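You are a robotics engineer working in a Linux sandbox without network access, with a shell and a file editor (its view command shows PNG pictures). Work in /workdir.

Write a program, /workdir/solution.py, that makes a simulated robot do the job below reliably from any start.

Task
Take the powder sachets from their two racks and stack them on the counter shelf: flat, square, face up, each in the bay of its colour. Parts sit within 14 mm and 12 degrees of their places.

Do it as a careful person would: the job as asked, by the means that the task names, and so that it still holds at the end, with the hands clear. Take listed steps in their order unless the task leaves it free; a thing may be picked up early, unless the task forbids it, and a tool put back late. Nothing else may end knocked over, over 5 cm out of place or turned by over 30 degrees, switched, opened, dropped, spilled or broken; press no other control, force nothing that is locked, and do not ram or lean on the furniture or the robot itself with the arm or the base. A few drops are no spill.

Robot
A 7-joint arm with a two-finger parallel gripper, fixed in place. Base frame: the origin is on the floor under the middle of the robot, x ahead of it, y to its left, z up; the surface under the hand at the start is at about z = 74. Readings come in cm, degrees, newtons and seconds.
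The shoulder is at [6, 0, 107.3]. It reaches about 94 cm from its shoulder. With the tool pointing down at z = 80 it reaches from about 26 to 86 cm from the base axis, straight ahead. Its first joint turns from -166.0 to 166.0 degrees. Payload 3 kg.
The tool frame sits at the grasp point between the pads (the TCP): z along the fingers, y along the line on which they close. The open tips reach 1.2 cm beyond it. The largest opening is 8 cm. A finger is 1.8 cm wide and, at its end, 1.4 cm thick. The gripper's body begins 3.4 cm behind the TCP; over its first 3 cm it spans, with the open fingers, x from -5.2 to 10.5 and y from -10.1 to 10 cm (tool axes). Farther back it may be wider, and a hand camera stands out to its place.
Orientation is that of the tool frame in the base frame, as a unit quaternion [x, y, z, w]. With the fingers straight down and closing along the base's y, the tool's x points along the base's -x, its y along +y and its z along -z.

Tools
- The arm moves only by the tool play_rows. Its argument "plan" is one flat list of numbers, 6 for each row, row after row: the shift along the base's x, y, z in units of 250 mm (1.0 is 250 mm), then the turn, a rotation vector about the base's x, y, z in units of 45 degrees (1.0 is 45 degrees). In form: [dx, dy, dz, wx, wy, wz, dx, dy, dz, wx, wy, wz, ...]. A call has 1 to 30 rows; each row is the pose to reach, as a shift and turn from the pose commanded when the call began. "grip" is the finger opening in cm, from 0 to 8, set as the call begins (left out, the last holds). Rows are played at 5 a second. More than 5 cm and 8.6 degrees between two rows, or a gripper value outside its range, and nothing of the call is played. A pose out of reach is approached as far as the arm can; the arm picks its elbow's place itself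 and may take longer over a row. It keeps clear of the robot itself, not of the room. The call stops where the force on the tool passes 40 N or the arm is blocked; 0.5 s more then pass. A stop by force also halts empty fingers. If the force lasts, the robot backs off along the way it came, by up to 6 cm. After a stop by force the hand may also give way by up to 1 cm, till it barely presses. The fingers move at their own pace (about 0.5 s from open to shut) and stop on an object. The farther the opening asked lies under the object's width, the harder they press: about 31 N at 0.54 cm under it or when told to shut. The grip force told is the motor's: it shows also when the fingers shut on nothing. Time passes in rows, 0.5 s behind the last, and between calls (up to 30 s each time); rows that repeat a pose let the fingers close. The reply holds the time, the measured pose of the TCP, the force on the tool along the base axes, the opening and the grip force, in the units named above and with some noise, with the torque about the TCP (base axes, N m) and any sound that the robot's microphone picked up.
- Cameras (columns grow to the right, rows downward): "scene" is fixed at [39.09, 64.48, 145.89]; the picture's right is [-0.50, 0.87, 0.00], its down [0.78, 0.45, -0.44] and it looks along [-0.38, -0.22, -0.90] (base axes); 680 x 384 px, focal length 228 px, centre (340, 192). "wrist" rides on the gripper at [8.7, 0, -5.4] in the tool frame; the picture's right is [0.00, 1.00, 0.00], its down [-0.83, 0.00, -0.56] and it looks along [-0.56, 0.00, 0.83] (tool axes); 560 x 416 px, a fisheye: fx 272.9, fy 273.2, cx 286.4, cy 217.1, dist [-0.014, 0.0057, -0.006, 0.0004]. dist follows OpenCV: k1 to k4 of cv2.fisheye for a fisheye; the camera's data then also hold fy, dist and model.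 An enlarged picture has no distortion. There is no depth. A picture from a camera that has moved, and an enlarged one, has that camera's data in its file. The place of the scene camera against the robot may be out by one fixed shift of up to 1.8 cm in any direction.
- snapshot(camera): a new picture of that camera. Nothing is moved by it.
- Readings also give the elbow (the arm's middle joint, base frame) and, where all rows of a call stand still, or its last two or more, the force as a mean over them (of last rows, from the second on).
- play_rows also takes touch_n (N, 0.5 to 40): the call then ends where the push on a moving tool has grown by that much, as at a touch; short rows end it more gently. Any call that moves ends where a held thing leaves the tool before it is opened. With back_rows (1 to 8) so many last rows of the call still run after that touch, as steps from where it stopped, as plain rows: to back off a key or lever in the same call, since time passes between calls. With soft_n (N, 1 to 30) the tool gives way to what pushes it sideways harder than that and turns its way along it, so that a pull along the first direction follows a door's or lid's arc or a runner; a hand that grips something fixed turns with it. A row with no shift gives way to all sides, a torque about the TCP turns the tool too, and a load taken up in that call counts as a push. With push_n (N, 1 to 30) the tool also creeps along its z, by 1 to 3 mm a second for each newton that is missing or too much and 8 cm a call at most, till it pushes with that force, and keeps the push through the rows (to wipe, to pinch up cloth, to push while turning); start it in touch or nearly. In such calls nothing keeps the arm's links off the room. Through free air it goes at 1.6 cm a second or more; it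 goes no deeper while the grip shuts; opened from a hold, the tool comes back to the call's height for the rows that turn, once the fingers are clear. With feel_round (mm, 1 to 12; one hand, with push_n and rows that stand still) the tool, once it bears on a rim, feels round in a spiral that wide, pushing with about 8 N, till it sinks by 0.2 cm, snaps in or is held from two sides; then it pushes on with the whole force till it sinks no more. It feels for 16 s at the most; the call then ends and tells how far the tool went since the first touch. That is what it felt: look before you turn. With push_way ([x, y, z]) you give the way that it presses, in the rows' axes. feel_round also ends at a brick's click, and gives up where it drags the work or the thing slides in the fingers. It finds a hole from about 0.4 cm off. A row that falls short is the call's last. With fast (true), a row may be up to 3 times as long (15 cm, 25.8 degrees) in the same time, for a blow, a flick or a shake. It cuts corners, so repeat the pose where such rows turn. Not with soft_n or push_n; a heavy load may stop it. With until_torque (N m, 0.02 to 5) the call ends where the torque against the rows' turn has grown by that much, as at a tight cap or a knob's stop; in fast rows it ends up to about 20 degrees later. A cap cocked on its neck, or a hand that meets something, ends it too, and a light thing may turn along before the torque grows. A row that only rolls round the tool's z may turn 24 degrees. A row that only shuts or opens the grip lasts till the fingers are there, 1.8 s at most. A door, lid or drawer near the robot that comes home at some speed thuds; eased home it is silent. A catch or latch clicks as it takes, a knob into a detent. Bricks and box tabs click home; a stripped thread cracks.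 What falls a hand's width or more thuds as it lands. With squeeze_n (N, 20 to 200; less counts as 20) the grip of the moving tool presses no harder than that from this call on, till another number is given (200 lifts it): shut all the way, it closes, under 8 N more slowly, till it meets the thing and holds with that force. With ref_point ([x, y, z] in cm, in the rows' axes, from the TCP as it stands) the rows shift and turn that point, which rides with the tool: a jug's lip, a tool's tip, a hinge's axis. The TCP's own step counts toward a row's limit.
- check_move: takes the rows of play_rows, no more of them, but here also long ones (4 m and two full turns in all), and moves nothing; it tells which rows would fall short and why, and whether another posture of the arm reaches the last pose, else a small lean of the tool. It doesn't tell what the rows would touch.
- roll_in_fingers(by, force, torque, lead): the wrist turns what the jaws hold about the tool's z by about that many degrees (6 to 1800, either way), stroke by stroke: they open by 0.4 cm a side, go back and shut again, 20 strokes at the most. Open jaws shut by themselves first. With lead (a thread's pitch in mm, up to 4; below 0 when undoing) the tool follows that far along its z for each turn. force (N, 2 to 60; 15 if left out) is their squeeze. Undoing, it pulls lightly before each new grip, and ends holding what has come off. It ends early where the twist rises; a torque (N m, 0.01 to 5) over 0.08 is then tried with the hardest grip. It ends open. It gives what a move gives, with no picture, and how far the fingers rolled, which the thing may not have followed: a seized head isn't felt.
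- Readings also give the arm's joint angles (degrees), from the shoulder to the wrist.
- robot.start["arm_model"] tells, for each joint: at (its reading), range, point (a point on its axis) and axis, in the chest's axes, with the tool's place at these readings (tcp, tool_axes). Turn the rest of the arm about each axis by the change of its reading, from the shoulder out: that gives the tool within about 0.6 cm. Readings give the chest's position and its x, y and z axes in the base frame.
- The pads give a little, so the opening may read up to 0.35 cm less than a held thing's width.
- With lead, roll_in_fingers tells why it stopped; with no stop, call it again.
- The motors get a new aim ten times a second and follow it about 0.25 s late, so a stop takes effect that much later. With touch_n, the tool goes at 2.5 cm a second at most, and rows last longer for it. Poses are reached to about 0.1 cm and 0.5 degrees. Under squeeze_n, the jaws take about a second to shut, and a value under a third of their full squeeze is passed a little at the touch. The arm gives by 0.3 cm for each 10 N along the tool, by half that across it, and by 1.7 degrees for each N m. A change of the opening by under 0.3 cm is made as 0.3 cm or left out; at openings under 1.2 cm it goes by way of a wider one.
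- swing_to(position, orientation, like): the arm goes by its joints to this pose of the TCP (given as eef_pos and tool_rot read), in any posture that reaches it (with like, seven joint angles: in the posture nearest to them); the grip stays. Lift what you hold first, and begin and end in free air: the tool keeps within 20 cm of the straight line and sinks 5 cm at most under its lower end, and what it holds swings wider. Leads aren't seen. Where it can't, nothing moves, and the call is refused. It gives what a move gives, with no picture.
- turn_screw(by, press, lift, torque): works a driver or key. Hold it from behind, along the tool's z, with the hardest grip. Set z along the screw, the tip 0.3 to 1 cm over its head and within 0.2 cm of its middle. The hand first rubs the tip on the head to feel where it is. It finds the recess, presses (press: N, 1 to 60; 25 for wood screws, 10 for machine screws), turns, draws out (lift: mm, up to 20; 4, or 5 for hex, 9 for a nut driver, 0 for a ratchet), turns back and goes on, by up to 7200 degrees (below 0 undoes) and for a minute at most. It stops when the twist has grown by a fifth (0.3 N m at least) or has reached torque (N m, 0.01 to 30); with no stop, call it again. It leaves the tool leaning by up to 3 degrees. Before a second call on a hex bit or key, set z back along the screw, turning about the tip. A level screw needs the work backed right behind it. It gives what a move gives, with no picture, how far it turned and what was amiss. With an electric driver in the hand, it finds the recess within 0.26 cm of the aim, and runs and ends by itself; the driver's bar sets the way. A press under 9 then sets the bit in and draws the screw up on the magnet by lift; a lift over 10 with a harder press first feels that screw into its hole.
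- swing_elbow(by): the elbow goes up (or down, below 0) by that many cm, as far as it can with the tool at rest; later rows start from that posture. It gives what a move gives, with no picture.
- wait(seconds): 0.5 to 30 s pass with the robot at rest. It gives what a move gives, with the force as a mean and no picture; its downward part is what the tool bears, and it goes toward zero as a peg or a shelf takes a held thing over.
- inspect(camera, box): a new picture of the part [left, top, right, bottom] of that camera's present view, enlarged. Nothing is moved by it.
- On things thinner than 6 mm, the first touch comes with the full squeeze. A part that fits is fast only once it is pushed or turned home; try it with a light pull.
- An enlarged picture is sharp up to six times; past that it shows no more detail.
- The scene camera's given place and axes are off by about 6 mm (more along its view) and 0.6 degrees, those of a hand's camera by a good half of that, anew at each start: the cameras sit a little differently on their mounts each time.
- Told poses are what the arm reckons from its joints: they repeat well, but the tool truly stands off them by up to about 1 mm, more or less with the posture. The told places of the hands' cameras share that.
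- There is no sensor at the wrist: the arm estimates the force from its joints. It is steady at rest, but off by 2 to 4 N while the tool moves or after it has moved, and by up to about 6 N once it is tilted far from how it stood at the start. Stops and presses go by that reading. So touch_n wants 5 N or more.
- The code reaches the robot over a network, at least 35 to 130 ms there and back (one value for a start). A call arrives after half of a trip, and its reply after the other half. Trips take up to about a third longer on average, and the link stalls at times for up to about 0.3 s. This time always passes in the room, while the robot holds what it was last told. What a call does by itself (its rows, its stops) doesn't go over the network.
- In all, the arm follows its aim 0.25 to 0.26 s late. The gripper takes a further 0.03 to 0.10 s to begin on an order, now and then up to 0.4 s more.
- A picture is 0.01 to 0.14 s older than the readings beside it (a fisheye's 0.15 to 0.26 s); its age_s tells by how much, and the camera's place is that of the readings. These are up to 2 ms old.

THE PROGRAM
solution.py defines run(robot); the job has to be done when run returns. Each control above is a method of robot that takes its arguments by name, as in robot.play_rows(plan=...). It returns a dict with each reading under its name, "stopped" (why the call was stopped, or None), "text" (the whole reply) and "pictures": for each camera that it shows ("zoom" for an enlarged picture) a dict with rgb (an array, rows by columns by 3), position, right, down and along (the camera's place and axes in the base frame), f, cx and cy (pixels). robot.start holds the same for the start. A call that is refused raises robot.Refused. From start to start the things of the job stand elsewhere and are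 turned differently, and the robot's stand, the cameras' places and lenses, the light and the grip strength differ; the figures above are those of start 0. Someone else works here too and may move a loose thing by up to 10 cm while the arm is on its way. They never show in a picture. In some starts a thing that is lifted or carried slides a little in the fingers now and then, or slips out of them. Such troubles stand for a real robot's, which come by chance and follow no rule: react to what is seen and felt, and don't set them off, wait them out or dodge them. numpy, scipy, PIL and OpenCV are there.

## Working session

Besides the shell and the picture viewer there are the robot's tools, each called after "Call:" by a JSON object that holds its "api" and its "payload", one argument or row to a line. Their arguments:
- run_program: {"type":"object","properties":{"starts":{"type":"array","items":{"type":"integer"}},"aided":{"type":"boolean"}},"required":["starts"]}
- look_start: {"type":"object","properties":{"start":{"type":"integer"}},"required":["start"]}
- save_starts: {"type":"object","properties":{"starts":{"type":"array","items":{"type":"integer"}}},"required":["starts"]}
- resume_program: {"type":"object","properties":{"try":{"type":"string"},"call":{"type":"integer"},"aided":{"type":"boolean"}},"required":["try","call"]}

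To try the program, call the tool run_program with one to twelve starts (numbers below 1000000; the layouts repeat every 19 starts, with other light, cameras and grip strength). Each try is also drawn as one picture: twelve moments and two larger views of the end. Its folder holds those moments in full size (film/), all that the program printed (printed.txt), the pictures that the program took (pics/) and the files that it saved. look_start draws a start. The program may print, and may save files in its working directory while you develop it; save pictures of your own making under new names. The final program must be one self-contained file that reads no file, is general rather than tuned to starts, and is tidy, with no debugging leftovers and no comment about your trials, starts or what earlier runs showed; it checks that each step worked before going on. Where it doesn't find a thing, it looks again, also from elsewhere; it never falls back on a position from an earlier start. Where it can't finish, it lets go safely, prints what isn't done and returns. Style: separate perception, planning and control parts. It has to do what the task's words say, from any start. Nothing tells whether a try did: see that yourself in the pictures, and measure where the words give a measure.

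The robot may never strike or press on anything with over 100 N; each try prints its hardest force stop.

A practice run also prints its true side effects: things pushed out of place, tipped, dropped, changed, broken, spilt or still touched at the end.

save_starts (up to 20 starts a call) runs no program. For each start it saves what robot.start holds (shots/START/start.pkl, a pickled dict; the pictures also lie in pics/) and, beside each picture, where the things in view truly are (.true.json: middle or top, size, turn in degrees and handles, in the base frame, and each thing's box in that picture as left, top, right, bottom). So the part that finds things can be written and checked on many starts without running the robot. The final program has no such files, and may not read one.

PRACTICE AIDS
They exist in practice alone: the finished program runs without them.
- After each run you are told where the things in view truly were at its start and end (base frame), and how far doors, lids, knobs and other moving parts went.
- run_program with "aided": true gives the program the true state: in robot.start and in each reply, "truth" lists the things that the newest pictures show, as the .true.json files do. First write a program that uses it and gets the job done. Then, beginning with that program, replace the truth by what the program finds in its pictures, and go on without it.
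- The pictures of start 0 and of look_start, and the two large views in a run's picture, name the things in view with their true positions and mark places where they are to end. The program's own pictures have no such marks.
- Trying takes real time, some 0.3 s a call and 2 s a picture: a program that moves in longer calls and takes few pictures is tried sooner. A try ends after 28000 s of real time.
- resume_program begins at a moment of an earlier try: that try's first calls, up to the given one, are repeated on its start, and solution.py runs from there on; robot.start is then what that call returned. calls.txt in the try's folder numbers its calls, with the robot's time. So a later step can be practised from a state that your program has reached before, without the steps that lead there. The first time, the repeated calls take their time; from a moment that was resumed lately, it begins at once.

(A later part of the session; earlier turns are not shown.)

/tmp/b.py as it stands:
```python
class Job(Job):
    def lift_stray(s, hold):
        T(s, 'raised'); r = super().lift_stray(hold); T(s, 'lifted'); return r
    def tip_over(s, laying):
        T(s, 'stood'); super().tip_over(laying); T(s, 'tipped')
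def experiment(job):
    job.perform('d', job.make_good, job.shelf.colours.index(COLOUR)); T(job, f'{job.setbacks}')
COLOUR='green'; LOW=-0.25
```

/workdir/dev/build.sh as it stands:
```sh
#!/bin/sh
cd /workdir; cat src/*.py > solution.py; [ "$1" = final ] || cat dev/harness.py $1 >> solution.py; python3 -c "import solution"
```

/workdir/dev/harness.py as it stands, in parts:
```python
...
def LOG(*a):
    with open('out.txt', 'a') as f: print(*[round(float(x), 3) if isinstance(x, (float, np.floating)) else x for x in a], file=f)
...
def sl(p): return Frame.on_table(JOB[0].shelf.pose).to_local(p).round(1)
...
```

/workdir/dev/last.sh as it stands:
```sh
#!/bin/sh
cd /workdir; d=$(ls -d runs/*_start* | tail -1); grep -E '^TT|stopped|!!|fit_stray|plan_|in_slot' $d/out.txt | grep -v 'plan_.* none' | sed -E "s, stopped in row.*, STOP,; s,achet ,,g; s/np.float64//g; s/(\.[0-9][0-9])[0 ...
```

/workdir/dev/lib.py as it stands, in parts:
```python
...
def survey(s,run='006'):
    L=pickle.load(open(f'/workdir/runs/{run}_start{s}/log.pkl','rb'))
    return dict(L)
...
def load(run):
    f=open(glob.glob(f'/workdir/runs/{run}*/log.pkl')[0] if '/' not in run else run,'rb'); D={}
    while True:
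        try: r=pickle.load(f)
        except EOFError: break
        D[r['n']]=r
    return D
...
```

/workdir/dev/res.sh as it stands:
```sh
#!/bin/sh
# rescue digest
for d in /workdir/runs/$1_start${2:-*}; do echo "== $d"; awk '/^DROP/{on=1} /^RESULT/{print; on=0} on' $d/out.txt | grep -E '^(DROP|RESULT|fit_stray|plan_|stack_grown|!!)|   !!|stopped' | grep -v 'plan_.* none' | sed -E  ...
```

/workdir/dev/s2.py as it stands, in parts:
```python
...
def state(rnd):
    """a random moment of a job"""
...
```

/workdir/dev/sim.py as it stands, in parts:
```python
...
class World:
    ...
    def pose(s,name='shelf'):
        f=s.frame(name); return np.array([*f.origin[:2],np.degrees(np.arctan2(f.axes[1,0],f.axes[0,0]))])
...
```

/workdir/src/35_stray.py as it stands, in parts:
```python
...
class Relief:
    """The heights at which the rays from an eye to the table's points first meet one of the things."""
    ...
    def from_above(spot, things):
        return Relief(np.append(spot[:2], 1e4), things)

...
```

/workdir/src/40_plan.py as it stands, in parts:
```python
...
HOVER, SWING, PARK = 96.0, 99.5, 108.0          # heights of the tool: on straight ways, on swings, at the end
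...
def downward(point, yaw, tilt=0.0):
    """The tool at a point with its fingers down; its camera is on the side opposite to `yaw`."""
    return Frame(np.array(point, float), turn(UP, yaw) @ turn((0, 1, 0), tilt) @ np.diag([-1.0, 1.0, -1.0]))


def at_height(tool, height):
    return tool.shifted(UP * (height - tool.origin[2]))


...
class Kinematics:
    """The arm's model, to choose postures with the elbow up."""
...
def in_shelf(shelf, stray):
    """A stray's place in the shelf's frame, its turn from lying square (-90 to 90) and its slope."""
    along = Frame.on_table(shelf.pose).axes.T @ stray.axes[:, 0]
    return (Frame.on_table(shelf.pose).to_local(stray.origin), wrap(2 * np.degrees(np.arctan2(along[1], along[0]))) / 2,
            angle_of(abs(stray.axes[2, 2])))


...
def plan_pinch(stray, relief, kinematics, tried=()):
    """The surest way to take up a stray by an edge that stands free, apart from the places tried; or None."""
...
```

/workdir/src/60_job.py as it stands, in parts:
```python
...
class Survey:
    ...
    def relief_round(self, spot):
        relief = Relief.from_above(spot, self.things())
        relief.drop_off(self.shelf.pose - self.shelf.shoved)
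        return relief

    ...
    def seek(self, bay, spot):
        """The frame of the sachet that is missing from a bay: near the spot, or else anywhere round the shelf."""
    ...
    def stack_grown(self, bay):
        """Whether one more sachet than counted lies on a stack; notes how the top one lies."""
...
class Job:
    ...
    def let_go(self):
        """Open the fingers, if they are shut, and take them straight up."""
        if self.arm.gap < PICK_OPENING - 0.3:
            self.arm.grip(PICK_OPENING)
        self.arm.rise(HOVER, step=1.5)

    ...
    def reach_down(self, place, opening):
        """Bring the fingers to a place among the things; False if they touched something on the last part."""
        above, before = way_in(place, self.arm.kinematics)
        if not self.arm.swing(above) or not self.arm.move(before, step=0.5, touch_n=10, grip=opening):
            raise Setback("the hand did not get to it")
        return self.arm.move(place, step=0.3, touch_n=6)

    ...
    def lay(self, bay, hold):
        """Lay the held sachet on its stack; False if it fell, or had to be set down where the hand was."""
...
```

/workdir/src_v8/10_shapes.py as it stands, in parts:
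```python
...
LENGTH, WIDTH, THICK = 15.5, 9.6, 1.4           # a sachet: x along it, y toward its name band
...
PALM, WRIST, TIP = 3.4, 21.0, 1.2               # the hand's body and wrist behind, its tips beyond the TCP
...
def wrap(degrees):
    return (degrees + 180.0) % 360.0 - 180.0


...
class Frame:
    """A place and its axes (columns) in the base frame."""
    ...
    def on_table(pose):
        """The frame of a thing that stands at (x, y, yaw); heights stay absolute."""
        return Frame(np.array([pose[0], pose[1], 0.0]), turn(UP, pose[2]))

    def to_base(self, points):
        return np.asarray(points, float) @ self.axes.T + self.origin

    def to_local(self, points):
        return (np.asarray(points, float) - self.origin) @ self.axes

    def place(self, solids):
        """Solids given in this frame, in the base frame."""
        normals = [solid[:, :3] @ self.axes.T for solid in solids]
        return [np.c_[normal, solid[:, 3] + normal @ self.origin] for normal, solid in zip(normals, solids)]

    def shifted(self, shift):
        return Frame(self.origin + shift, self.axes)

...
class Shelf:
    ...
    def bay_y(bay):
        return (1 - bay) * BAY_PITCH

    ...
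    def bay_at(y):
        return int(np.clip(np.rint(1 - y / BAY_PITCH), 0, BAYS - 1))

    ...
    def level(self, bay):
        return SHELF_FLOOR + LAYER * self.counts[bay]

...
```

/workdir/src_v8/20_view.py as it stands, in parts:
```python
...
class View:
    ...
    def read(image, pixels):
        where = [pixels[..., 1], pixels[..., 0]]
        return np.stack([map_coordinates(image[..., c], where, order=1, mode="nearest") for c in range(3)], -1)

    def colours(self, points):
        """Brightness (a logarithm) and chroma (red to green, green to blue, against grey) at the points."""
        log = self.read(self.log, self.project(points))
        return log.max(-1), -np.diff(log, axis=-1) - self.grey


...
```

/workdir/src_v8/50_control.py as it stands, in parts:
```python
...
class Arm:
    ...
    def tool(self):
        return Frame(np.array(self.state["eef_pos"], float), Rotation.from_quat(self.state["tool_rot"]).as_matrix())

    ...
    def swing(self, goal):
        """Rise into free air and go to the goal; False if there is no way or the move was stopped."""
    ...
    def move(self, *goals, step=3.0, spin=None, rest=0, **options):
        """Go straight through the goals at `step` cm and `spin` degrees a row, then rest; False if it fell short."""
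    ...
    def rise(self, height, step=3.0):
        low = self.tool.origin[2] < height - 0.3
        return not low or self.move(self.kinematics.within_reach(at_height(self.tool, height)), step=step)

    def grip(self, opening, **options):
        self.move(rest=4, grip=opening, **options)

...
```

```bash
cd /workdir; grep -E "match_band|stack_grown|^stood|^TT|!!" runs/061_start11/out.txt | cut -c1-330 | sed -E 's/ \| achet \[[^|]*( 1[0-9]\.[0-9]+| -?0\.[0-9]+) +8[0-9][^|]*//g'; ls runs/061_start11/ runs/061_start11/pics | head -70 | tr '\n' ' '
```

```text
match_band 2 4 79.15 0.404 [ -0.15   1.13 172.5 ]
match_band 2 4 78.57 0.369 [ -0.56   1.08 172.5 ]
match_band 2 4 80.02 0.403 [  0.26   1.18 172.5 ]
stack_grown False
TT raised [  5.  -11.9  92.4] F [-1.1 -0.7  0. ] achet [  5.35 -11.15  84.1 ] y2 t118 [76.9, 91.3]| achet [-0.06 -0.58 82.7 ] y-180 t0 [82.0, 83.5]| achet [ 0.2  0.9 81.3] y-180 t0 [80.6, 82.0]
!! SETBACK it did not come up
match_band 2 4 79.15 0.637 [-2.44 -0.66  6.  ]
match_band 2 4 78.57 0.635 [-2.86 -0.63  4.5 ]
match_band 2 4 80.02 0.55 [-2.45 -0.79  4.5 ]
stack_grown False
TT raised [  3.8 -12.   87.8] F [-1.1  0.6  0. ] achet [  6.08 -11.5   82.4 ] y3 t108 [74.6, 90.2]| achet [-0.32 -0.54 82.7 ] y180 t0 [82.0, 83.5]| achet [-0.05  0.93 81.3 ] y180 t0 [80.6, 82.0]
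TT lifted [  3.8 -12.1 101.8] F [-0.2  0.4 -0.3] achet [  3.81 -11.69  95.9 ] y1 t90 [88.0, 103.8]| achet [-0.32 -0.54 82.7 ] y180 t0 [82.0, 83.5]| achet [-0.05  0.93 81.3 ] y180 t0 [80.6, 82.0]
TT stood [  0.6 -12.   93.4] F [-0.7  0.3  2.2] achet [  2.35 -12.25  87.7 ] y180 t74 [79.9, 95.5]| achet [-0.52 -0.47 82.7 ] y180 t0 [82.0, 83.5]| achet [-0.25  1.01 81.3 ] y180 t0 [80.6, 82.0]
stood -0.38
TT tipped [ -3.6 -12.1  89.6] F [-0.  -3.8  5.3] achet [  3.94 -11.32  81.7 ] y178 t54 [74.4, 88.9]| achet [-0.52 -0.47 82.7 ] y180 t0 [82.0, 83.5]| achet [-0.25  1.01 81.3 ] y180 t0 [80.6, 82.0]
match_band 2 4 79.15 0.591 [-3.  -0.7  0. ]
match_band 2 4 78.57 0.587 [-3.  -0.6  0. ]
match_band 2 4 80.02 0.634 [-3.  -0.8  0. ]
stack_grown True
match_band 2 5 80.6 0.633 [-2.63 -0.93 -1.5 ]
match_band 2 5 83.5 0.466 [-0.67 -1.37 -3.  ]
match_band 2 5 80.6 0.424 [-2.83 -1.03 -1.5 ]
match_band 2 5 83.5 0.328 [-3.   1.5  0. ]
match_band 2 5 80.6 0.56 [-3.  -0.9  0. ]
match_band 2 5 83.5 0.439 [-3.  -1.3  0. ]
match_band 2 5 80.6 0.389 [-2.98 -0.78  1.5 ]
match_band 2 5 83.5 0.326 [-2.96  1.48 -1.5 ]
match_band 2 5 80.6 0.516 [-3.  -0.9  0. ]
match_band 2 5 83.5 0.446 [-3.  -1.3  0. ]
match_band 2 5 80.6 0.639 [-2.63 -0.93 -1.5 ]
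match_band 2 5 83.5 0.467 [-0.67 -1.37 -3.  ]
!! SETBACK the top sachet lies askew or too far forward
TT {'d': Setback('the top sachet lies askew or too far forward')} [ -0.  -12.  101.5] F [-0.9  0.7  1.3] achet [  6.35 -11.64  82.7 ] y178 t73 [74.6, 90.7]| achet [-0.33 -0.53 82.7 ] y180 t0 [82.0, 83.5]| achet [-0.05  0.94 81.3 ]
runs/061_start11/: calls.txt film film.png log.pkl out.txt pics printed.txt solution.py t596.png t634.png t639.png t645.png t649.png t681.png  runs/061_start11/pics: 632_wrist.json 632_wrist.png 635_wrist.json 635_wrist.png 638_wrist.json 638_wrist.png 641_wrist.json 641_wrist.png 644_wrist.json 644_wrist.png 647_wrist.json 647_wrist.png 650_wrist.json 650_wrist.png 657_scene.json 657_scene.png 664_wrist.json 664_wrist.png 667_wrist.json 667_wrist.png 670_wrist.json 670_wrist.png 673_wrist.json 673_wrist.png 676_wrist.json 676_wrist.png 679_wrist.json 679_wrist.png 682_wrist.json 682_wrist.png 685_wrist.json 685_wrist.png 689_wrist.json 689_wrist.png 692_wrist.json 692_wrist.png 696_scene.json 696_scene.png 701_scene.json 701_scene.png 703_wrist.json 703_wrist.png 707_scene.json 707_scene.png 711_scene.json 711_scene.png 715_wrist.json 715_wrist.png 718_wrist.json 718_wrist.png 719_wrist.json 719_wrist.png 726_wrist.json 
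```

```bash
cd /workdir; ls runs/061_start11/pics | grep png | tail -22 | tr '\n' ' '; python3 - <<'E'
from PIL import Image
import glob
P=sorted(glob.glob('runs/061_start11/pics/*wrist.png'))
sel=[p for p in P if int(p.split('/')[-1][:3]) in (632,664,715,718,719,726)]
print(sel)
W=Image.new('RGB',(560*3,416*2))
for i,p in enumerate(sel[:6]): W.paste(Image.open(p),(560*(i%3),416*(i//3)))
W.save('/tmp/m.png')
E
```

```text
670_wrist.png 673_wrist.png 676_wrist.png 679_wrist.png 682_wrist.png 685_wrist.png 689_wrist.png 692_wrist.png 696_scene.png 701_scene.png 703_wrist.png 707_scene.png 711_scene.png 715_wrist.png 718_wrist.png 719_wrist.png 726_wrist.png 729_wrist.png 736_wrist.png 739_wrist.png 742_wrist.png 743_scene.png ['runs/061_start11/pics/632_wrist.png', 'runs/061_start11/pics/664_wrist.png', 'runs/061_start11/pics/715_wrist.png', 'runs/061_start11/pics/718_wrist.png', 'runs/061_start11/pics/719_wrist.png', 'runs/061_start11/pics/726_wrist.png']
```

View /tmp/m.png

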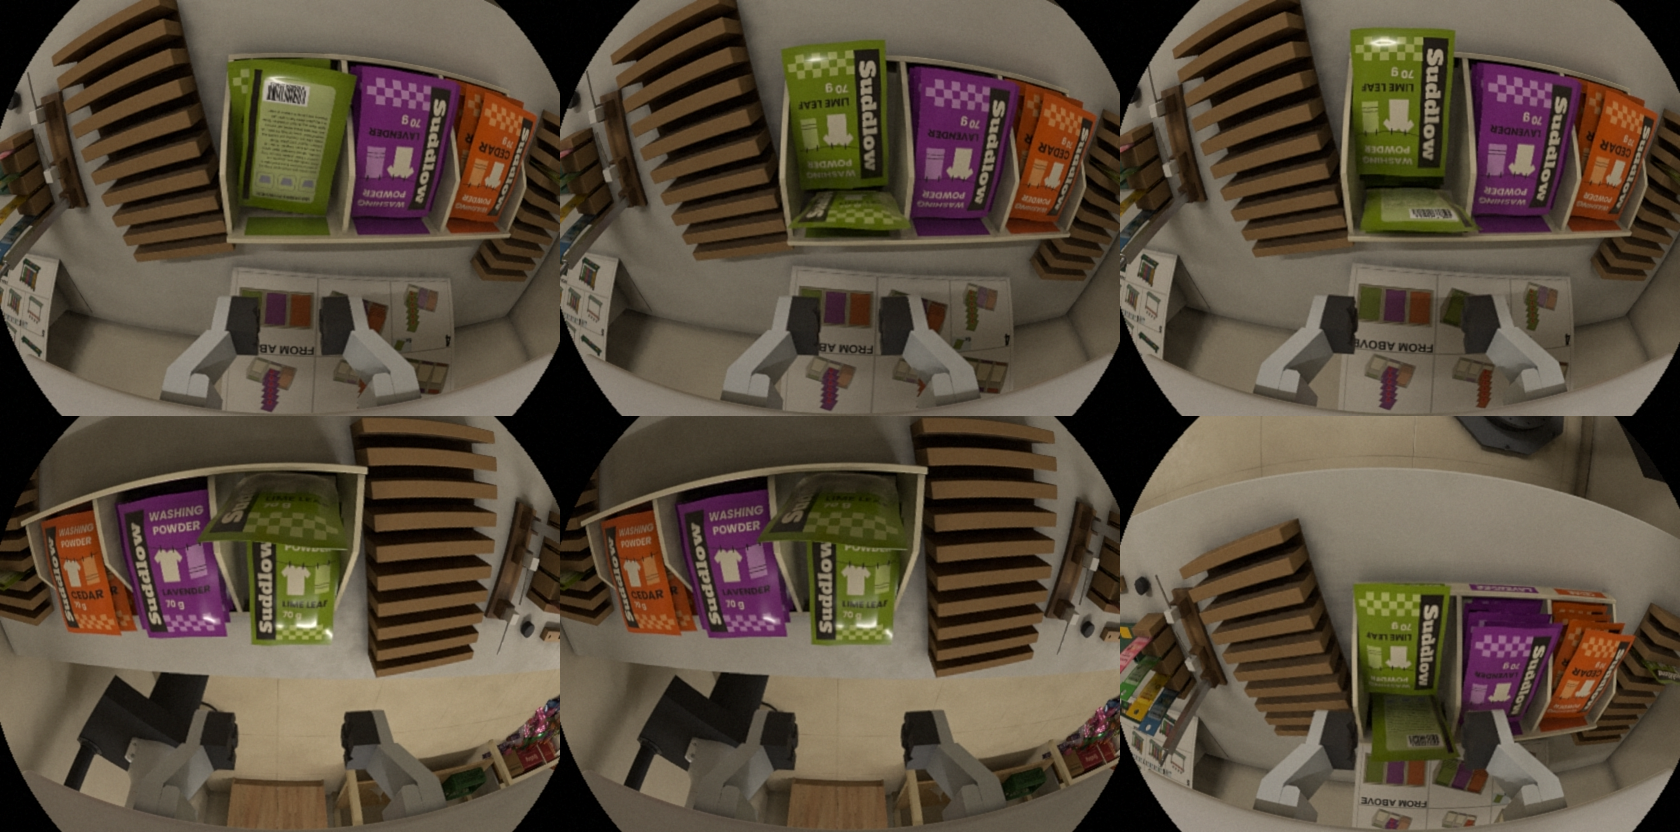

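```bash
cd /workdir; grep -il "drag\|push_n" dev/*.py; for f in dev/y*.py dev/z*.py dev/h[0-9].py dev/x*.py dev/s[0-9].py; do echo "$f: $(head -c 150 $f | head -2 | tr '\n' ' ')"; done | cut -c1-170; grep -l "push_n" runs/*/solution.py | tr '\n' ' '
```

```text
dev/y10.py
dev/y7.py
dev/y1.py: def experiment(job):     arm, shelf = job.arm, job.shelf 
dev/y10.py: OPEN, BEVEL = 8.0, 2.3 class Lever: 
dev/y11.py: class Job(Job):     def lift_stray(s, hold): 
dev/y12.py: def experiment(job):     arm, shelf = job.arm, job.shelf 
dev/y2.py: def true_stray(job):     o = job.arm.robot.r.snapshot(camera='wrist'); job.arm.robot.n += 1; F = Frame.on_table(job.shelf.pose) 
dev/y3.py: def true_stray(job):     o = job.arm.robot.r.snapshot(camera='wrist'); job.arm.robot.n += 1; F = Frame.on_table(job.shelf.pose) 
dev/y4.py: def true_stray(job):     o = job.arm.robot.r.snapshot(camera='wrist'); job.arm.robot.n += 1; F = Frame.on_table(job.shelf.pose) 
dev/y5.py: def experiment(job):     arm, shelf = job.arm, job.shelf 
dev/y6.py: def experiment(job):     arm = job.arm 
dev/y7.py: OPEN, BEVEL, SCOOP = 8.0, 2.3, 9.0 class Lever: 
dev/y8.py: def experiment(job):     arm, shelf = job.arm, job.shelf 
dev/y9.py: OPEN, BEVEL = 8.0, 2.3 class Lever: 
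dev/z1.py: # flip against the lip, variants def truth_of(job, near): 
dev/z2.py: def padat(job, p, lean):     F = Frame.on_table(job.shelf.pose); R = F.axes @ turn((0, 1, 0), -lean) 
dev/z3.py: # scoop variants; lays the sachet down again after each def truth_near(job, near): 
dev/z4.py: def zoom(job, tag, point):     arm = job.arm; v = arm.look(); u = v.project(point) 
dev/z5.py: def truth_near(job, near):     o = job.arm.robot.r.snapshot(camera='wrist'); job.arm.robot.n += 1; F = Frame.on_table(job.shelf.pose) 
dev/z6.py: def truth_near(job, near):     o = job.arm.robot.r.snapshot(camera='wrist'); job.arm.robot.n += 1; F = Frame.on_table(job.shelf.pose) 
dev/h1.py: exec(open('/workdir/dev/lib.py').read()) for run in ('015_start0','015_start14'): 
dev/h2.py: exec(open('/workdir/dev/lib.py').read()) S=pickle.load(open('/tmp/strays.pkl','rb')) 
dev/h3.py: exec(open('/workdir/dev/lib.py').read()) import re 
dev/h4.py: exec(open('/workdir/dev/lib.py').read()) S=pickle.load(open('/tmp/strays.pkl','rb')) 
dev/h5.py: exec(open('/workdir/dev/lib.py').read()) from multiprocessing import Pool 
dev/h6.py: exec(open('/workdir/dev/lib.py').read()) S=pickle.load(open('/tmp/strays.pkl','rb')) 
dev/h7.py: exec(open('/workdir/dev/lib.py').read()) from multiprocessing import Pool 
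dev/x1.py: class Job(Job):     def probe(s, bay, tag): 
dev/x2.py: class Job(Job):     def probe(s, tag): 
dev/x3.py: # drops over the own bay at random heights import random 
dev/x4.py: # drops on the way, then views of the stray import random 
dev/x5.py: # drops on the way, then the rescue import random 
dev/s1.py: exec(open('/workdir/dev/sim.py').read()) print('real: 0:.05 8:.24 18:.4 30:-.1 40:-.18 51:-.53 61:-1.18 73:-1.82') 
dev/s2.py: exec(open('/workdir/dev/sim.py').read()) from collections import Counter 
dev/s3.py: __name__='x'; exec(open('/workdir/dev/s2.py').read()); __name__='__main__' RD=[d for d in pickle.load(open('/workdir/dev/realdrops.pkl','rb')) if d['b
dev/s4.py: # drops on a route, then the program's rescue, in my own model __name__='x'; exec(open('/workdir/dev/s2.py').read()); __name__='__main__' 
dev/s5.py: # shut-first pinch of an overhanging edge exec(open('/workdir/dev/sim.py').read()) 
dev/s6.py: # one rescue, call by call import sys; A_=sys.argv[1:]; sys.argv=sys.argv[:1] 
dev/s7.py: # laying from a given hold, with errors exec(open('/workdir/dev/sim.py').read()) 
dev/s8.py: # why a pinch is refused import sys; A_=sys.argv[1:]; sys.argv=sys.argv[:1] 
runs/030_start4/solution.py runs/041_start3/solution.py runs/042_start3/solution.py runs/043_start3/solution.py runs/044_start4/solution.py 
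```

```bash
cd /workdir; cat > dev/w1.py <<'E'
def TB(job, tag, bay):
    o = job.arm.robot.r.snapshot(camera='wrist'); o2 = job.arm.robot.r.snapshot(camera='scene'); job.arm.robot.n += 2
    F = Frame.on_table(job.shelf.pose); out = {}
    for t in o.get('truth', []) + o2.get('truth', []):
        c = F.to_local(t['centre']) - (0, job.shelf.bay_y(bay), 0)
        if 'sachet' in t['name'] and 'rack' not in t['name'] and abs(c[1]) < 5.5: out[tuple(c.round(1))] = (c, wrap(t['yaw']-job.shelf.pose[2]-90), t.get('tilt'))
        if 'shelf' in t['name']: out['s'] = (F.to_local(t['centre']) * (1, 1, 0), wrap(t['yaw']-job.shelf.pose[2]-90), 0)
    L = sorted(out.values(), key=lambda x: -x[0][2])
    LOG('TT', tag, sl(job.arm.tool.origin), 'F', (np.array(job.arm.state['force']) @ F.axes).round(1), 'g', job.arm.gap, '|', ' | '.join(f'{c.round(1)} y{wrap(2*y)/2:.0f} t{t}' for c, y, t in L))
    return L
def experiment(job):
    arm, shelf = job.arm, job.shelf; F = Frame.on_table(shelf.pose); own = shelf.colours.index(COLOUR)
    job.let_go(); job.survey.stack_grown(own)
    stray = job.survey.seek(own, arm.tool.origin)
    (x, y, z), yaw, _ = in_shelf(shelf, stray); bay = shelf.bay_at(y); top = shelf.level(bay) + THICK
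    TB(job, 'before', bay)
    at = lambda x, z: downward(F.to_base((x, y, z + TIP)), shelf.pose[2] + YAW)
    arm.swing(at_height(at(X0, top), HOVER)); arm.move(at(X0, top + 1.0), grip=OPEN, step=1.5)
    arm.move(at(X0, top - 0.5), step=0.1, touch_n=5); TB(job, 'touched', bay)
    arm.move(arm.tool.shifted(-DIST * F.axes[:, 0]), step=0.3, **OPT); TB(job, 'dragged', bay)
    arm.rise(HOVER); TB(job, 'up', bay)
    stray = job.survey.seek(own, arm.tool.origin)
    pinch = plan_pinch(stray, job.survey.relief_round(stray.origin), arm.kinematics)
    if pinch:
        job.reach_down(pinch.place, pinch.opening); TB(job, 'at', bay); arm.grip(0, squeeze_n=20); TB(job, 'shut', bay)
        hold = job.lift_stray(pinch.hold); TB(job, 'lifted', bay)
        job.lay(own, hold); arm.rise(HOVER); TB(job, 'laid', own)
YAW, X0, OPEN, DIST, OPT = 0, 1.0, 2.3, 4.0, dict(push_n=4)
E
(cat dev/w1.py; echo "COLOUR='green'") > /tmp/b.py; python3 dev/mkres.py 056_start11 572 /tmp/b.py
```

```text
(no output)
```

Call:
{"api": "resume_program", "payload": {
  "try": "056_start11",
  "call": 572,
  "aided": true
}}

```text
start 11: the program ran to its end; ended at 1243 s after 69 calls; force stops 0; side effects: none; picture: runs/062_start11/film.png
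truly, at the start (base frame, cm): washing powder sachet middle [25.4, 47.2, 79.3], turned -45.0 degrees; washing powder sachet middle [28.2, 49.3, 79.3], turned -45.0 degrees; washing powder sachet middle [31.0, 51.4, 79.3], turned -45.0 degrees; washing powder sachet middle [33.9, 53.4, 79.3], turned -45.0 degrees; washing powder sachet middle [36.7, 55.5, 79.3], turned -45.0 degrees; washing powder sachet middle [39.5, 57.6, 79.3], turned -45.0 degrees; washing powder sachet middle [42.3, 59.6, 79.3], turned -45.0 degrees; washing powder sachet middle [45.2, 61.7, 79.3], turned -45.0 degrees; washing powder sachet middle [48.0, 63.7, 79.3], turned -45.0 degrees; washing powder sachet middle [71.0, -7.3, 79.3], turned -45.0 degrees; washing powder sachet middle [73.0, -4.4, 79.3], turned -45.0 degrees; washing powder sachet middle [74.9, -1.4, 79.3], turned -45.0 degrees; washing powder sachet middle [76.8, 1.5, 79.3], turned -45.0 degrees; washing powder sachet middle [78.7, 4.4, 79.3], turned -45.0 degrees; washing powder sachet middle [80.6, 7.3, 79.3], turned -45.0 degrees; washing powder sachet middle [82.5, 10.3, 79.3], turned -45.0 degrees
truly, at the end (base frame, cm): washing powder sachet middle [47.8, 31.9, 78.4], turned -43.0 degrees; washing powder sachet middle [55.6, 24.9, 78.4], turned -43.0 degrees; washing powder sachet middle [30.8, 51.2, 79.3], turned 23.0 degrees; washing powder sachet middle [56.2, 23.7, 76.9], turned 137.0 degrees; washing powder sachet middle [47.4, 31.6, 77.0], turned -43.0 degrees; washing powder sachet middle [65.6, 15.9, 81.3], turned -46.0 degrees; washing powder sachet middle [47.3, 31.7, 75.5], turned -43.0 degrees; washing powder sachet middle [64.9, 14.9, 79.9], turned -42.0 degrees; washing powder sachet middle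 [55.1, 24.4, 75.5], turned -43.0 degrees; washing powder sachet middle [65.0, 15.2, 78.4], turned -44.0 degrees; washing powder sachet middle [47.0, 32.8, 82.8], turned -48.0 degrees; washing powder sachet middle [56.2, 23.4, 82.7], turned -43.0 degrees; washing powder sachet middle [47.3, 31.7, 81.3], turned -44.0 degrees; washing powder sachet middle [65.0, 15.2, 77.0], turned -44.0 degrees; washing powder sachet middle [55.3, 24.6, 81.3], turned -43.0 degrees; washing powder sachet middle [65.1, 15.6, 75.5], turned -43.0 degrees
```

```bash
cd /workdir; dev/last.sh 260
```

```text
fit 4 0.96 [ -0.38 -11.77 81.24] -9.59 1.33 down
TT before [ 8. -12. 103.] F [ 0.7 -0.6 1.5] g 2.33 | [-0. 0.5 81.3] y-8 t180 | [-0.6 -0.7 79.9] y0 t0 | [-0.2 -0.7 78.4] y-1 t0 | [-0.3 -0.6 77. ] y0 t0 | [ 0.2 -0.3 75.5] y0 t0
 #595 play_ 1160.0 [65.36, 16.59, 83.07] F [0.8, -0.1, 2.9] g 2.33 0.1 q [16, 32, 0, 112, 0, 36, -31] STOP
TT touched [ 1.1 -11.8 83.1] F [ 0.5 -0.7 2.9] g 2.33 | [ 0. 0.5 81.1] y-8 t180 | [-0.6 -0.7 79.7] y0 t0 | [-0.2 -0.7 78.3] y-1 t0 | [-0.3 -0.6 76.9] y0 t0 | [ 0.2 -0.3 75.5] y0 t0
TT dragged [ -3. -11.8 83. ] F [ 2.3 -0.8 2.5] g 2.35 | [-4.1 0.5 81.1] y-8 t180 | [-0.7 -0.7 79.7] y0 t0 | [-0.3 -0.6 78.3] y-1 t0 | [-0.3 -0.5 76.9] y0 t0 | [ 0.1 -0.3 75.5] y0 t0
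TT up [ -3. -11.8 95.9] F [0.1 0.1 0.1] g 2.33 | [-4.1 0.5 81.3] y-8 t180 | [-0.7 -0.7 79.9] y0 t0 | [-0.3 -0.5 77. ] y0 t0 | [ 0.1 -0.3 75.5] y0 t0
fit 4 1.20 [ -4.26 -11.71 81.22] -8.74 3.41 down
plan_pinch ((-1.0), span=15.5, depth=1.2, offset=(0.0), doubt=1.0) 5.92 9.62 z [ 0.61 -0.11 -0.79] [ -9.8 -10.9 80.9]
TT at [ -9.9 -10.8 80.9] F [-1.9 -1.1 0.3] g 5.96 | [-3.9 0.5 81.1] y-8 t180 | [-0.7 -0.7 79.7] y0 t0 | [-0.3 -0.6 78.3] y-1 t0 | [-0.3 -0.5 76.9] y0 t0 | [ 0.1 -0.3 75.5] y0 t0
TT shut [ -9.8 -10.9 81.3] F [-3. -0.5 8. ] g 3.5 | [-3.8 0.5 80.9] y-8 t178 | [-0.4 -0.7 79.6] y0 t0 | [-0.2 -0.7 78.3] y-1 t0 | [-0.3 -0.6 76.9] y-1 t0 | [ 0.2 -0.3 75.5] y0 t0
TT lifted [ -9.9 -10.8 102.3] F [-0.7 0. 0. ] g 0.99 | [-9.1 1.5 94.6] y-10 t96 | [-9.2 1.4 94.6] y-10 t95 | [-0.5 -0.8 79.9] y1 t0 | [-0.2 -0.7 78.4] y-1 t0 | [-0.3 -0.6 77. ] y0 t0 | [ 0.2 -0.3 75.5] y0 t0
 #635 play_ 1234.0 [64.79, 15.6, 95.65] F [0.4, -1.3, 1.2] g 0.99 26.0 q [-17, 16, 31, 124, 2, 30, -128] STOP
TT laid [ -3.5 -12. 96. ] F [0.2 0.1 1. ] g 4.2 | [ 0.7 -0.4 81.3] y-3 t0 | [-0.5 -0.6 79.9] y1 t0 | [-0.2 -0.5 78.4] y-1 t0 | [-0.2 -0.5 77. ] y-1 t0 | [ 0.2 -0.3 75.5] y-0 t0
```

```bash
cd /workdir; dev/build.sh; cat dev/lib.py | head -30; cat > dev/w2.py <<'E'
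exec(open('/workdir/dev/lib.py').read())
import time
st=pickle.load(open('/workdir/shots/11/start.pkl','rb')); K=Kinematics(st)
sh=Shelf(np.array([56.3,24.4,47.0-0]),['orange','purple','green']); sh.pose=np.array([56.0,24.5,46.0])
F=Frame.on_table(sh.pose)
for c in (1,2,3,5):
  for x in (-2,-3,-4,-5,-6,-7):
    sh.counts=[6,c,c]
    z=max(sh.level(1),76.5 if x<-2.5 else 0)+0.7
    s=Frame(F.to_base((x,0,z)),F.axes)
    r=Relief.from_above(s.origin,[sh]); t=time.time(); p=plan_pinch(s,r,K)
    print(c,x,p and (p.hold.span,p.hold.depth,round(p.hold.offset,1),round(p.opening,1),round(p.cost,1),(p.place.axes[:,2]@F.axes).round(2)),round(time.time()-t,1))
E
python3 dev/w2.py
```

```text
import glob,pickle,sys,time,json
exec(''.join(open(f).read() for f in sorted(glob.glob('/workdir/src/*.py'))))
np.set_printoptions(precision=2,suppress=True,linewidth=200)
def survey(s,run='006'):
    L=pickle.load(open(f'/workdir/runs/{run}_start{s}/log.pkl','rb'))
    return dict(L)
def true_racks(s):
    t=json.load(open(f'/workdir/shots/{s%19}/pics/000_scene.true.json'))['things']
    c=np.array([x['centre'] for x in t]); out=[]
    for g in (c[:9],c[9:]):
        k=np.arange(len(g))-4; A=np.polyfit(k,g[:,:2],1)
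        out.append(np.array([A[1,0],A[1,1],np.degrees(np.arctan2(A[0,1],A[0,0]))]))
    return out
def draw(view,things,sc=2):
    im=cv2.resize((255*(view.rgb[:,:,::-1]/255)**.75).astype(np.uint8),None,fx=sc,fy=sc,interpolation=cv2.INTER_CUBIC)
    for t in things:
        p=Frame.on_table(t.pose).to_base(t.edges()[0]); p=p[view.sees(p,things)]
        for u in view.project(p): cv2.circle(im,tuple(np.rint((u+.5)*sc-.5).astype(int)),1,(255,255,0),-1)
    return im
def mont(ims,cols,out='/tmp/a.png',sc=1):
    h=max(i.shape[0] for i in ims); w=max(i.shape[1] for i in ims)
    rows=(len(ims)+cols-1)//cols
    M=np.zeros((rows*h,cols*w,3),np.uint8)
    for k,i in enumerate(ims):
        if i.ndim==2: i=np.dstack([i]*3)
        M[k//cols*h:k//cols*h+i.shape[0],k%cols*w:k%cols*w+i.shape[1]]=i
    cv2.imwrite(out,cv2.resize(M,None,fx=sc,fy=sc,interpolation=cv2.INTER_AREA) if sc!=1 else M)
def mkview(D,n,mount=np.zeros(6),gap=8):
    st=D['start']; f=lambda p:Frame(np.array(p['position'],float),np.array([p['right'],p['down'],p['along']],float).T)
    c0=f(st['pictures']['wrist']); T0=Frame(np.array(st['eef_pos']),Rotation.from_quat(st['tool_rot']).as_matrix())
1 -2 None 0.6
1 -3 None 0.6
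1 -4 None 0.6
1 -5 None 0.6
1 -6 None 0.6
1 -7 None 0.6
2 -2 None 0.6
2 -3 None 0.6
2 -4 None 2.8
2 -5 (15.5, 1.2, np.float64(0.0), 8.0, np.float64(8.8), array([ 0.47,  0.  , -0.88])) 0.3
2 -6 (15.5, 1.2, np.float64(0.0), 8.0, np.float64(8.8), array([ 0.47,  0.  , -0.88])) 0.4
2 -7 (15.5, 1.2, np.float64(0.0), 8.0, np.float64(8.8), array([ 0.47,  0.  , -0.88])) 0.4
3 -2 None 0.6
3 -3 None 0.6
3 -4 (15.5, 1.2, np.float64(2.7), np.float64(7.4), np.float64(10.1), array([ 0.57,  0.  , -0.82])) 2.8
3 -5 (15.5, 1.2, np.float64(0.0), 8.0, np.float64(8.8), array([ 0.47,  0.  , -0.88])) 0.9
3 -6 (15.5, 1.2, np.float64(0.0), 8.0, np.float64(8.8), array([ 0.47,  0.  , -0.88])) 1.2
3 -7 (15.5, 1.2, np.float64(0.0), 8.0, np.float64(8.8), array([ 0.47,  0.  , -0.88])) 1.3
5 -2 None 0.6
5 -3 None 0.5
5 -4 (15.5, 1.2, np.float64(0.0), np.float64(7.4), np.float64(8.7), array([ 0.57,  0.  , -0.82])) 0.4
5 -5 (15.5, 1.2, np.float64(0.0), np.float64(7.4), np.float64(8.7), array([ 0.57,  0.  , -0.82])) 0.9
5 -6 (15.5, 2.0, np.float64(0.9), 8.0, np.float64(8.7), array([ 0.57,  0.  , -0.82])) 1.1
5 -7 (15.5, 2.0, np.float64(0.9), np.float64(7.2), np.float64(8.6), array([ 0.71,  0.  , -0.71])) 0.7
```

```bash
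cd /workdir; wc -l dev/sim.py dev/s2.py dev/s4.py; cat dev/s4.py; grep -n "class \|def \|touch_n\|friction\|MU" dev/sim.py | cut -c1-190
```

```text
  140 dev/sim.py
   68 dev/s2.py
   40 dev/s4.py
  248 total
# drops on a route, then the program's rescue, in my own model
__name__='x'; exec(open('/workdir/dev/s2.py').read()); __name__='__main__'
NOTE=[]
for nm in ('plan_pinch','plan_scoop','plan_push'):
    if nm in globals():
        def wrap_(f,nm=nm):
            def g(*a):
                g.depth=getattr(wrap_,'d',0); wrap_.d=g.depth+1
                try: r=f(*a)
                finally: wrap_.d-=1
                if r and not wrap_.d: NOTE.append(dict(pinch='P',scoop='scoop',push='push')[nm[5:]]+(f'{np.degrees(np.arcsin(abs(r.place.axes[:,2]@a[0].axes[:,2]))):.0f}{"LS"[r.hold.span>10]}{r.hold.depth:.0f}' if hasattr(r,'cost') else ''))
                return r
            return g
        globals()[nm]=wrap_(globals()[nm])
_S=Setback
class Setback(_S):
    def __init__(s,m): super().__init__(m); NOTE.append('!'+next((v for k,v in (('come up','miss'),('way to it','met'),('too flat',''),('get at it','NOPLAN'),('found again','GONE'),('again and','AGAIN')) if k in m),m[-12:].replace(' ','_')))
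def setup(name,seed,**par):
    rnd=np.random.default_rng(seed); shelf,racks,r,k,bay,face=state(rnd); F=Frame.on_table(shelf.pose)
    s=F.to_local(Frame.on_table(r.pose).to_base((r.slot_x(k),0,0))); ry=r.pose[2]-shelf.pose[2]
    y0=ry+(0 if face>0 else 180); P=rows(ROUTES[name](s[0],s[1],y0,shelf.bay_y(bay),shelf,bay,r.side))
    w=World(shelf,racks,downward((35,15,110),30),lying(shelf,40,0,0),loose=2,mu=rnd.uniform(.25,.33),seed=seed,**par)
    b=w.m.body('stray'); a=w.m.jnt_qposadr[b.jntadr[0]]; v=w.m.jnt_dofadr[b.jntadr[0]]
    t=rnd.random()*(len(P)-1); i=int(t); p=P[i]+(P[i+1]-P[i])*(t-i); vel=(P[i+1]-P[i])*5
    R=F.axes@turn(UP,p[3])@np.array([[0,0,1],[1,0,0],[0,1,0]])@turn(rnd.normal(0,1.,3),1)
    w.d.qpos[a:a+7]=(*F.to_base((p[0],p[1],p[2]+4.8))/100,*quat(R)); w.d.qvel[v:v+6]=(*(F.axes@vel[:3]/100),*(R.T@UP*np.radians(vel[3])+rnd.normal(0,.4,3)))
    w.tick(w.cmd,100); return w,shelf,racks,bay,(len(P)-1)*.2
def rescue(a):
    name,seed,only=a; w,shelf,racks,bay,T=setup(name,seed); k=kind(w,shelf,racks); first=w.say(); NOTE.clear(); t=time.time()
    if only and k not in only: return None
    job=make_job(w,shelf,racks,seed); c0=list(shelf.counts)
    lay=job.lay; job.lay=lambda b,h:(lambda r:(NOTE.append('laid' if r else 'fell'),r)[1])(lay(b,h))
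    try: job.make_good(bay); ok=True
    except (_S,Lost) as e: ok=False; NOTE.append('!'+str(e)[-14:].replace(' ','_'))
    return dict(seed=seed,kind=k,ok=ok,T=T,txt=f'{seed} {k} k{c0} b{bay} {first} -> {w.say()} F{w.peak:.0f} '+' '.join(NOTE),peak=w.peak,cpu=time.time()-t,n=len(NOTE))
if __name__=='__main__':
    name=sys.argv[1]; seeds=eval(sys.argv[2]); only=sys.argv[3].split(',') if len(sys.argv)>3 else None
    with Pool(2) as p: R=[r for r in p.imap_unordered(rescue,[(name,s,only) for s in seeds]) if r]
    R.sort(key=lambda r:(r['kind'],r['seed'])); open('/tmp/s4.txt','w').write('\n'.join(('ok   ' if r['ok'] else 'FAIL ')+r['txt'] for r in R)+'\n')
    print(name,'lost time %.3f'%np.mean([r['T']*(not r['ok']) for r in R]),'of %.2f'%np.mean([r['T'] for r in R]),'peak',round(max(r['peak'] for r in R)),'cpu %.1f'%np.mean([r['cpu'] for r in R]),'|',*[f"{k} {sum(r['ok'] for r in R if r['kind']==k)}/{n}" for k,n in sorted(Counter(r['kind'] for r in R).items())])
7:def quat(R): return np.roll(Rotation.from_matrix(R).as_quat(),1)
8:def S(v): return ' '.join(f'{x:.6f}' for x in np.ravel(v))
9:def gbox(x,y,z,extra=''):
11:def body(name,F,inner,free=True,extra=''): return f'<body name="{name}" pos="{S(F.origin/100)}" quat="{S(quat(F.axes))}" {extra}>{"<freejoint/>" if free else ""}{inner}</body>'
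12:class Refused(Exception): pass
13:class World:
15:    def __init__(s,shelf,racks,tool,stray,held=False,**par):
20:        sach=f'<geom type="mesh" mesh="s" mass="{P["mass"]}" friction="{P["mu"]}" rgba=".9 .5 .1 1"/>'
21:        w=f'friction="{P["wood"]}"'; m=lambda k:f'mass="{k}" {w}'
24:        B=[body('table',F,gbox((P['edge'],60),(-150,55),(70,74),f'friction="{P["top"]}"'),False),body('shelf',F,sh)]
27:            g+=''.join(f'<geom type="mesh" mesh="s" pos="{r.slot_x(k)/100} 0 .793" xyaxes="0 1 0 0 0 1" friction="{P["mu"]}"/>' for k in r.filled())
40:            g=gbox((-.85,.85),(0,sg*.3),(-.6,1.2),f'mass=".01" friction="{P["pad"]} .02" condim="4" contype="2" conaffinity="1"')
41:            g+=gbox((-.9,.9),(sg*.08,sg*1.4),(-.6,1.2),'mass=".02" friction=".1" contype="2" conaffinity="1"')+gbox((-1,1),(sg*.1,sg*2.5),(-3.4,-.6),'mass=".02" friction=".1" contype="2" 
43:        hand=gbox((-3.2,3.2),(-10.1,10.1),(-10,-3.4),'mass="1" friction=".1" contype="2" conaffinity="1"')+gbox((-5.2,11.3),(-1.8,1.8),(-10.7,-5.7),'mass=".1" friction=".1" contype="2" co
61:    def frame(s,name): b=s.d.body(name); return Frame(b.xpos*100,b.xmat.reshape(3,3).copy())
62:    def pose(s,name='shelf'):
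64:    def tick(s,goal,n):
80:    def reading(s,stopped=None):
84:    def gripped(s): return s.want==0 and s.d.qpos[s.fq].sum()*100>.3 and s.open<.1
85:    def play_rows(s,plan,grip=None,touch_n=None,fast=False,squeeze_n=None,**kw):
91:            parts=max(2,int(np.linalg.norm(goal.origin-a.origin)/.25+.999)) if touch_n else 2
94:                if np.linalg.norm(s.force)>(touch_n or 40): stop='force'
101:    def swing_to(s,position,orientation,like):
107:    def local(s,name='stray'):
109:    def say(s,name='stray'):
111:def scene(layout,counts,left=None):
115:def lying(shelf,x,y,yaw,z=TABLE+.7,down=False):
117:class TrueSurvey(Survey):
119:    def __init__(s,arm,w,shelf,racks,rnd): s.arm,s.w,s.shelf,s.racks,s.rnd=arm,w,shelf,racks,rnd; s.err=rnd.normal(0,(.06,.06,.1))
120:    def update(s,view,thing):
123:    def confirm(s,thing):
126:    def approach(s,thing,place): s.arm.swing(place); s.confirm(thing)
127:    def find_stray(s,colour,spot):
131:    def seek(s,bay,spot):
135:    def stack_grown(s,bay):
138:def make_job(w,shelf,racks,seed=0,cls=None):
```

```bash
cd /workdir; cat dev/s2.py | cut -c1-260; cat dev/v8.py | cut -c1-220; dev/res.sh 056 | grep -E "^DROP|^RESULT|^  fit" | awk '/^DROP/{printf "%s %s %s%s%s ", $1,$2,$3,$4,$5; n=0} /^  fit/{l=$0; if(!n++) f=$0} /^RESULT/{print substr(f,1,60), "|", $2; f=""}'
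```

```text
exec(open('/workdir/dev/sim.py').read())
from collections import Counter
from multiprocessing import Pool
def kind(w,shelf,racks):
    (x,y,z),yaw,slope,up=w.local(); f=w.frame('stray')
    if z<70: return 'floor'
    top=f.to_base(w.verts)[:,2].max()
    if x>9.2 and abs(y)<24 and (slope<30 or top<82): return 'behind'
    if slope>30: return 'steep'
    for r in racks:
        l=Frame.on_table(r.pose).to_local(f.origin)
        if abs(l[0])<17 and abs(l[1])<9.5 and z>79: return 'racktop'
    if abs(x)<3 and abs(y)<15 and abs(yaw)<25 and slope<15 and z<shelf.level(shelf.bay_at(y))+1.6: return 'bayflat'
    if z<75.2: return 'counter' if x<0 else 'behind'
    if z<77.6 and x<-9: return 'onlip'
    return 'tilted'
def state(rnd):
    """a random moment of a job"""
    lay=int(rnd.choice(list(LAYOUTS))); shelf,racks=scene(lay,(0,0,0)); order=[]
    for most,bays in ((1,(0,2,1)),(None,(0,1,2))):
        for bay in bays:
            pl=[(r,k) for r in sorted(racks,key=lambda r:-r.side*shelf.bay_y(bay)) for k in reversed(range(9)) if r.slots[k].colour==shelf.colours[bay] and all(o[0] is not r or o[1]!=k for o in order)]
            order+=[(r,k,bay) for r,k in pl[:most]]
    n=rnd.integers(18)
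    for r,k,bay in order[:n]: r.slots[k]=None; shelf.counts[bay]+=1
    r,k,bay=order[n]; face=r.slots[k].facing; r.slots[k]=None
    return shelf,racks,r,k,bay,face
def rows(poses,step=5.,spin=20.):
    P=[poses[0]]
    for g in poses[1:]:
        a=P[-1]; n=int(max(np.linalg.norm((g-a)[:3])/step,abs(g-a)[3]/spin))+1; P+=[a+(g-a)*(k+1)/n for k in range(n)]
    return np.array(P)
def trial(a):
    name,seed=a; rnd=np.random.default_rng(seed); shelf,racks,r,k,bay,face=state(rnd); F=Frame.on_table(shelf.pose)
    s=F.to_local(Frame.on_table(r.pose).to_base((r.slot_x(k),0,0))); ry=r.pose[2]-shelf.pose[2]
    # yaw of the face normal: ends at +90 (face toward +y) ; long axis is 90 from it
    y0=ry+(0 if face>0 else 180); P=rows(ROUTES[name](s[0],s[1],y0,shelf.bay_y(bay),shelf,bay,r.side)); out=[]
    w=World(shelf,racks,downward((30,0,130),0),lying(shelf,40,0,0),loose=1,nokin=1,mu=rnd.uniform(.25,.35),seed=seed,**EXTRA); q0=w.d.qpos.copy()
    b=w.m.body('stray'); a=w.m.jnt_qposadr[b.jntadr[0]]; v=w.m.jnt_dofadr[b.jntadr[0]]; N=4
    for t in (np.arange(N)+rnd.random(N))/N*(len(P)-1):
        i=int(t); p=P[i]+(P[i+1]-P[i])*(t-i); vel=(P[i+1]-P[i])*5*SPEED
        R=F.axes@turn(UP,p[3])@np.array([[0,0,1],[1,0,0],[0,1,0]])@turn(rnd.normal(0,1.,3),1)
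        if len(p)>4: R=R@turn((1,0,0),p[4])
        w.d.qpos[:]=q0; w.d.qvel[:]=0; w.d.qpos[a:a+7]=(*F.to_base((p[0],p[1],p[2]+4.8))/100,*quat(R))
        w.d.qvel[v:v+6]=(*(F.axes@vel[:3]/100),*(R.T@UP*np.radians(vel[3])+rnd.normal(0,.4,3)))
        mujoco.mj_step(w.m,w.d,700); out.append((kind(w,shelf,racks),(len(P)-1)*.2/N,p,w.local()))
    return out
SPEED=1; EXTRA={}
def end(y0,side=1): return y0+wrap(90-y0)-(360 if side<0 and y0>90 else 0)*np.sign(wrap(90-y0))
def A(*p): return [np.array(x,float) for x in p]
def report(names,n=150):
    with Pool(2) as pool:
        for name in names:
            R=[x for o in pool.map(trial,[(name,s) for s in range(n)]) for x in o]; C=Counter()
            for k,wt,*_ in R: C[k]+=wt/n
            print(f'{name:14s} T {sum(C.values()):.1f} bad {sum(C[k] for k in ("floor","behind","counter")):.2f} |',*[f'{k} {C[k]:.2f}' for k in ('floor','behind','counter','onlip','racktop','tilted','bayflat','steep')],flush=True)
            pickle.dump(R,open(f'/tmp/drop_{name}.pkl','wb'))
ROUTES={}
def route(name,f): ROUTES[name]=f
route('diag',lambda x,y,a,by,sh,b,sd:A((x,y,88.4,a),(0,by-3,88.4,end(a,sd))))
route('aligned',lambda x,y,a,by,sh,b,sd:A((x,y,88.4,a),(0,y-3*sd,88.4,end(a,sd)),(0,by-3,88.4,end(a,sd))))
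route("R",lambda x,y,a,by,sh,b,sd,xl=2.5,z=86.4:A((x,y,z,a),(xl,y-3*sd,z,a),(xl,12*sd,z,end(a,sd)),(xl,by-1.5,z,end(a,sd)),(0,by-1.5,88,end(a,sd))))
for xl in (1,2.5,4):
  for z in (86,88.4):
    for yt in (26,20,12):
      route(f'L{xl}_{z}_{yt}',lambda x,y,a,by,sh,b,sd,xl=xl,z=z,yt=yt:A((x,y,z,a),(xl,yt*sd,z,end(a,sd)),(xl,by-3,z,end(a,sd))))
      if z==86: route(f'R{xl}_{z}_{yt}',lambda x,y,a,by,sh,b,sd,xl=xl,z=z,yt=yt:A((x,y,z,a),(xl,y-3*sd,z,a),(xl,yt*sd,z,end(a,sd)),(xl,by-3,z,end(a,sd))))
if __name__=='__main__': report(sys.argv[1:] or list(ROUTES))
exec(open('/workdir/dev/sim.py').read())
from multiprocessing import Pool
def one(a):
    lay,(x,y,yaw)=a; shelf,racks=scene(lay,(3,1,1)); F=Frame.on_table(shelf.pose); st=Frame(F.to_base((x,y,74.7)),F.axes@turn(UP,yaw))
    s=Survey(None); s.shelf,s.racks=shelf,racks; rel=s.relief_round(st.origin); t=time.time(); p=plan_pinch(st,rel,KIN)
    if p: return f"{np.degrees(np.arcsin(abs(p.place.axes[2,2]))):.0f}{'LS'[p.hold.span>10]} d{p.hold.depth:.0f} o{abs(p.hold.offset):.0f}"
    p=plan_push(st,rel,KIN); return 'push%.0f'%np.linalg.norm(p[0].origin-p[-1].origin) if p else f'-({time.time()-t:.0f}s)'
P=[(-18.7,-.44,20.3),(-18.5,-10.8,25),(-17.8,-4,16),(-17.2,10,0),(-17,20,-40)]
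with Pool(2) as pool:
    for lay in list(LAYOUTS)[:10]: print(lay,Frame.on_table(scene(lay,(0,0,0))[0].pose).to_local((0,0,0)).round(0)[:2],*pool.map(one,[(lay,p) for p in P]),sep=' | ')
DROP orange [1,1,1]  | ok
DROP orange [3,1,1]  | FAIL
DROP purple [3,3,1]  | ok
DROP purple [3,5,1]  | ok
DROP green [3,6,3]  | FAIL
DROP orange [3,1,1]  | ok
DROP purple [6,1,1]  | ok
DROP purple [6,4,1]  | ok
DROP green [6,6,1]  | ok
DROP green [6,6,4]  | FAIL
DROP orange [1,1,1]  | ok
DROP orange [2,1,1]  | ok
DROP orange [4,1,1]  | ok
DROP purple [6,3,1]  | ok
DROP green [6,6,2]  | FAIL
DROP orange [3,1,1]  | FAIL
DROP purple [3,1,1]  | FAIL
 | FAIL
DROP orange [3,1,1]  | FAIL
DROP purple [3,2,1]  | FAIL
DROP green [3,2,3]  | ok
DROP orange [4,1,1]  | ok
DROP purple [6,2,1]  | FAIL
DROP green [6,2,2]  | FAIL
```

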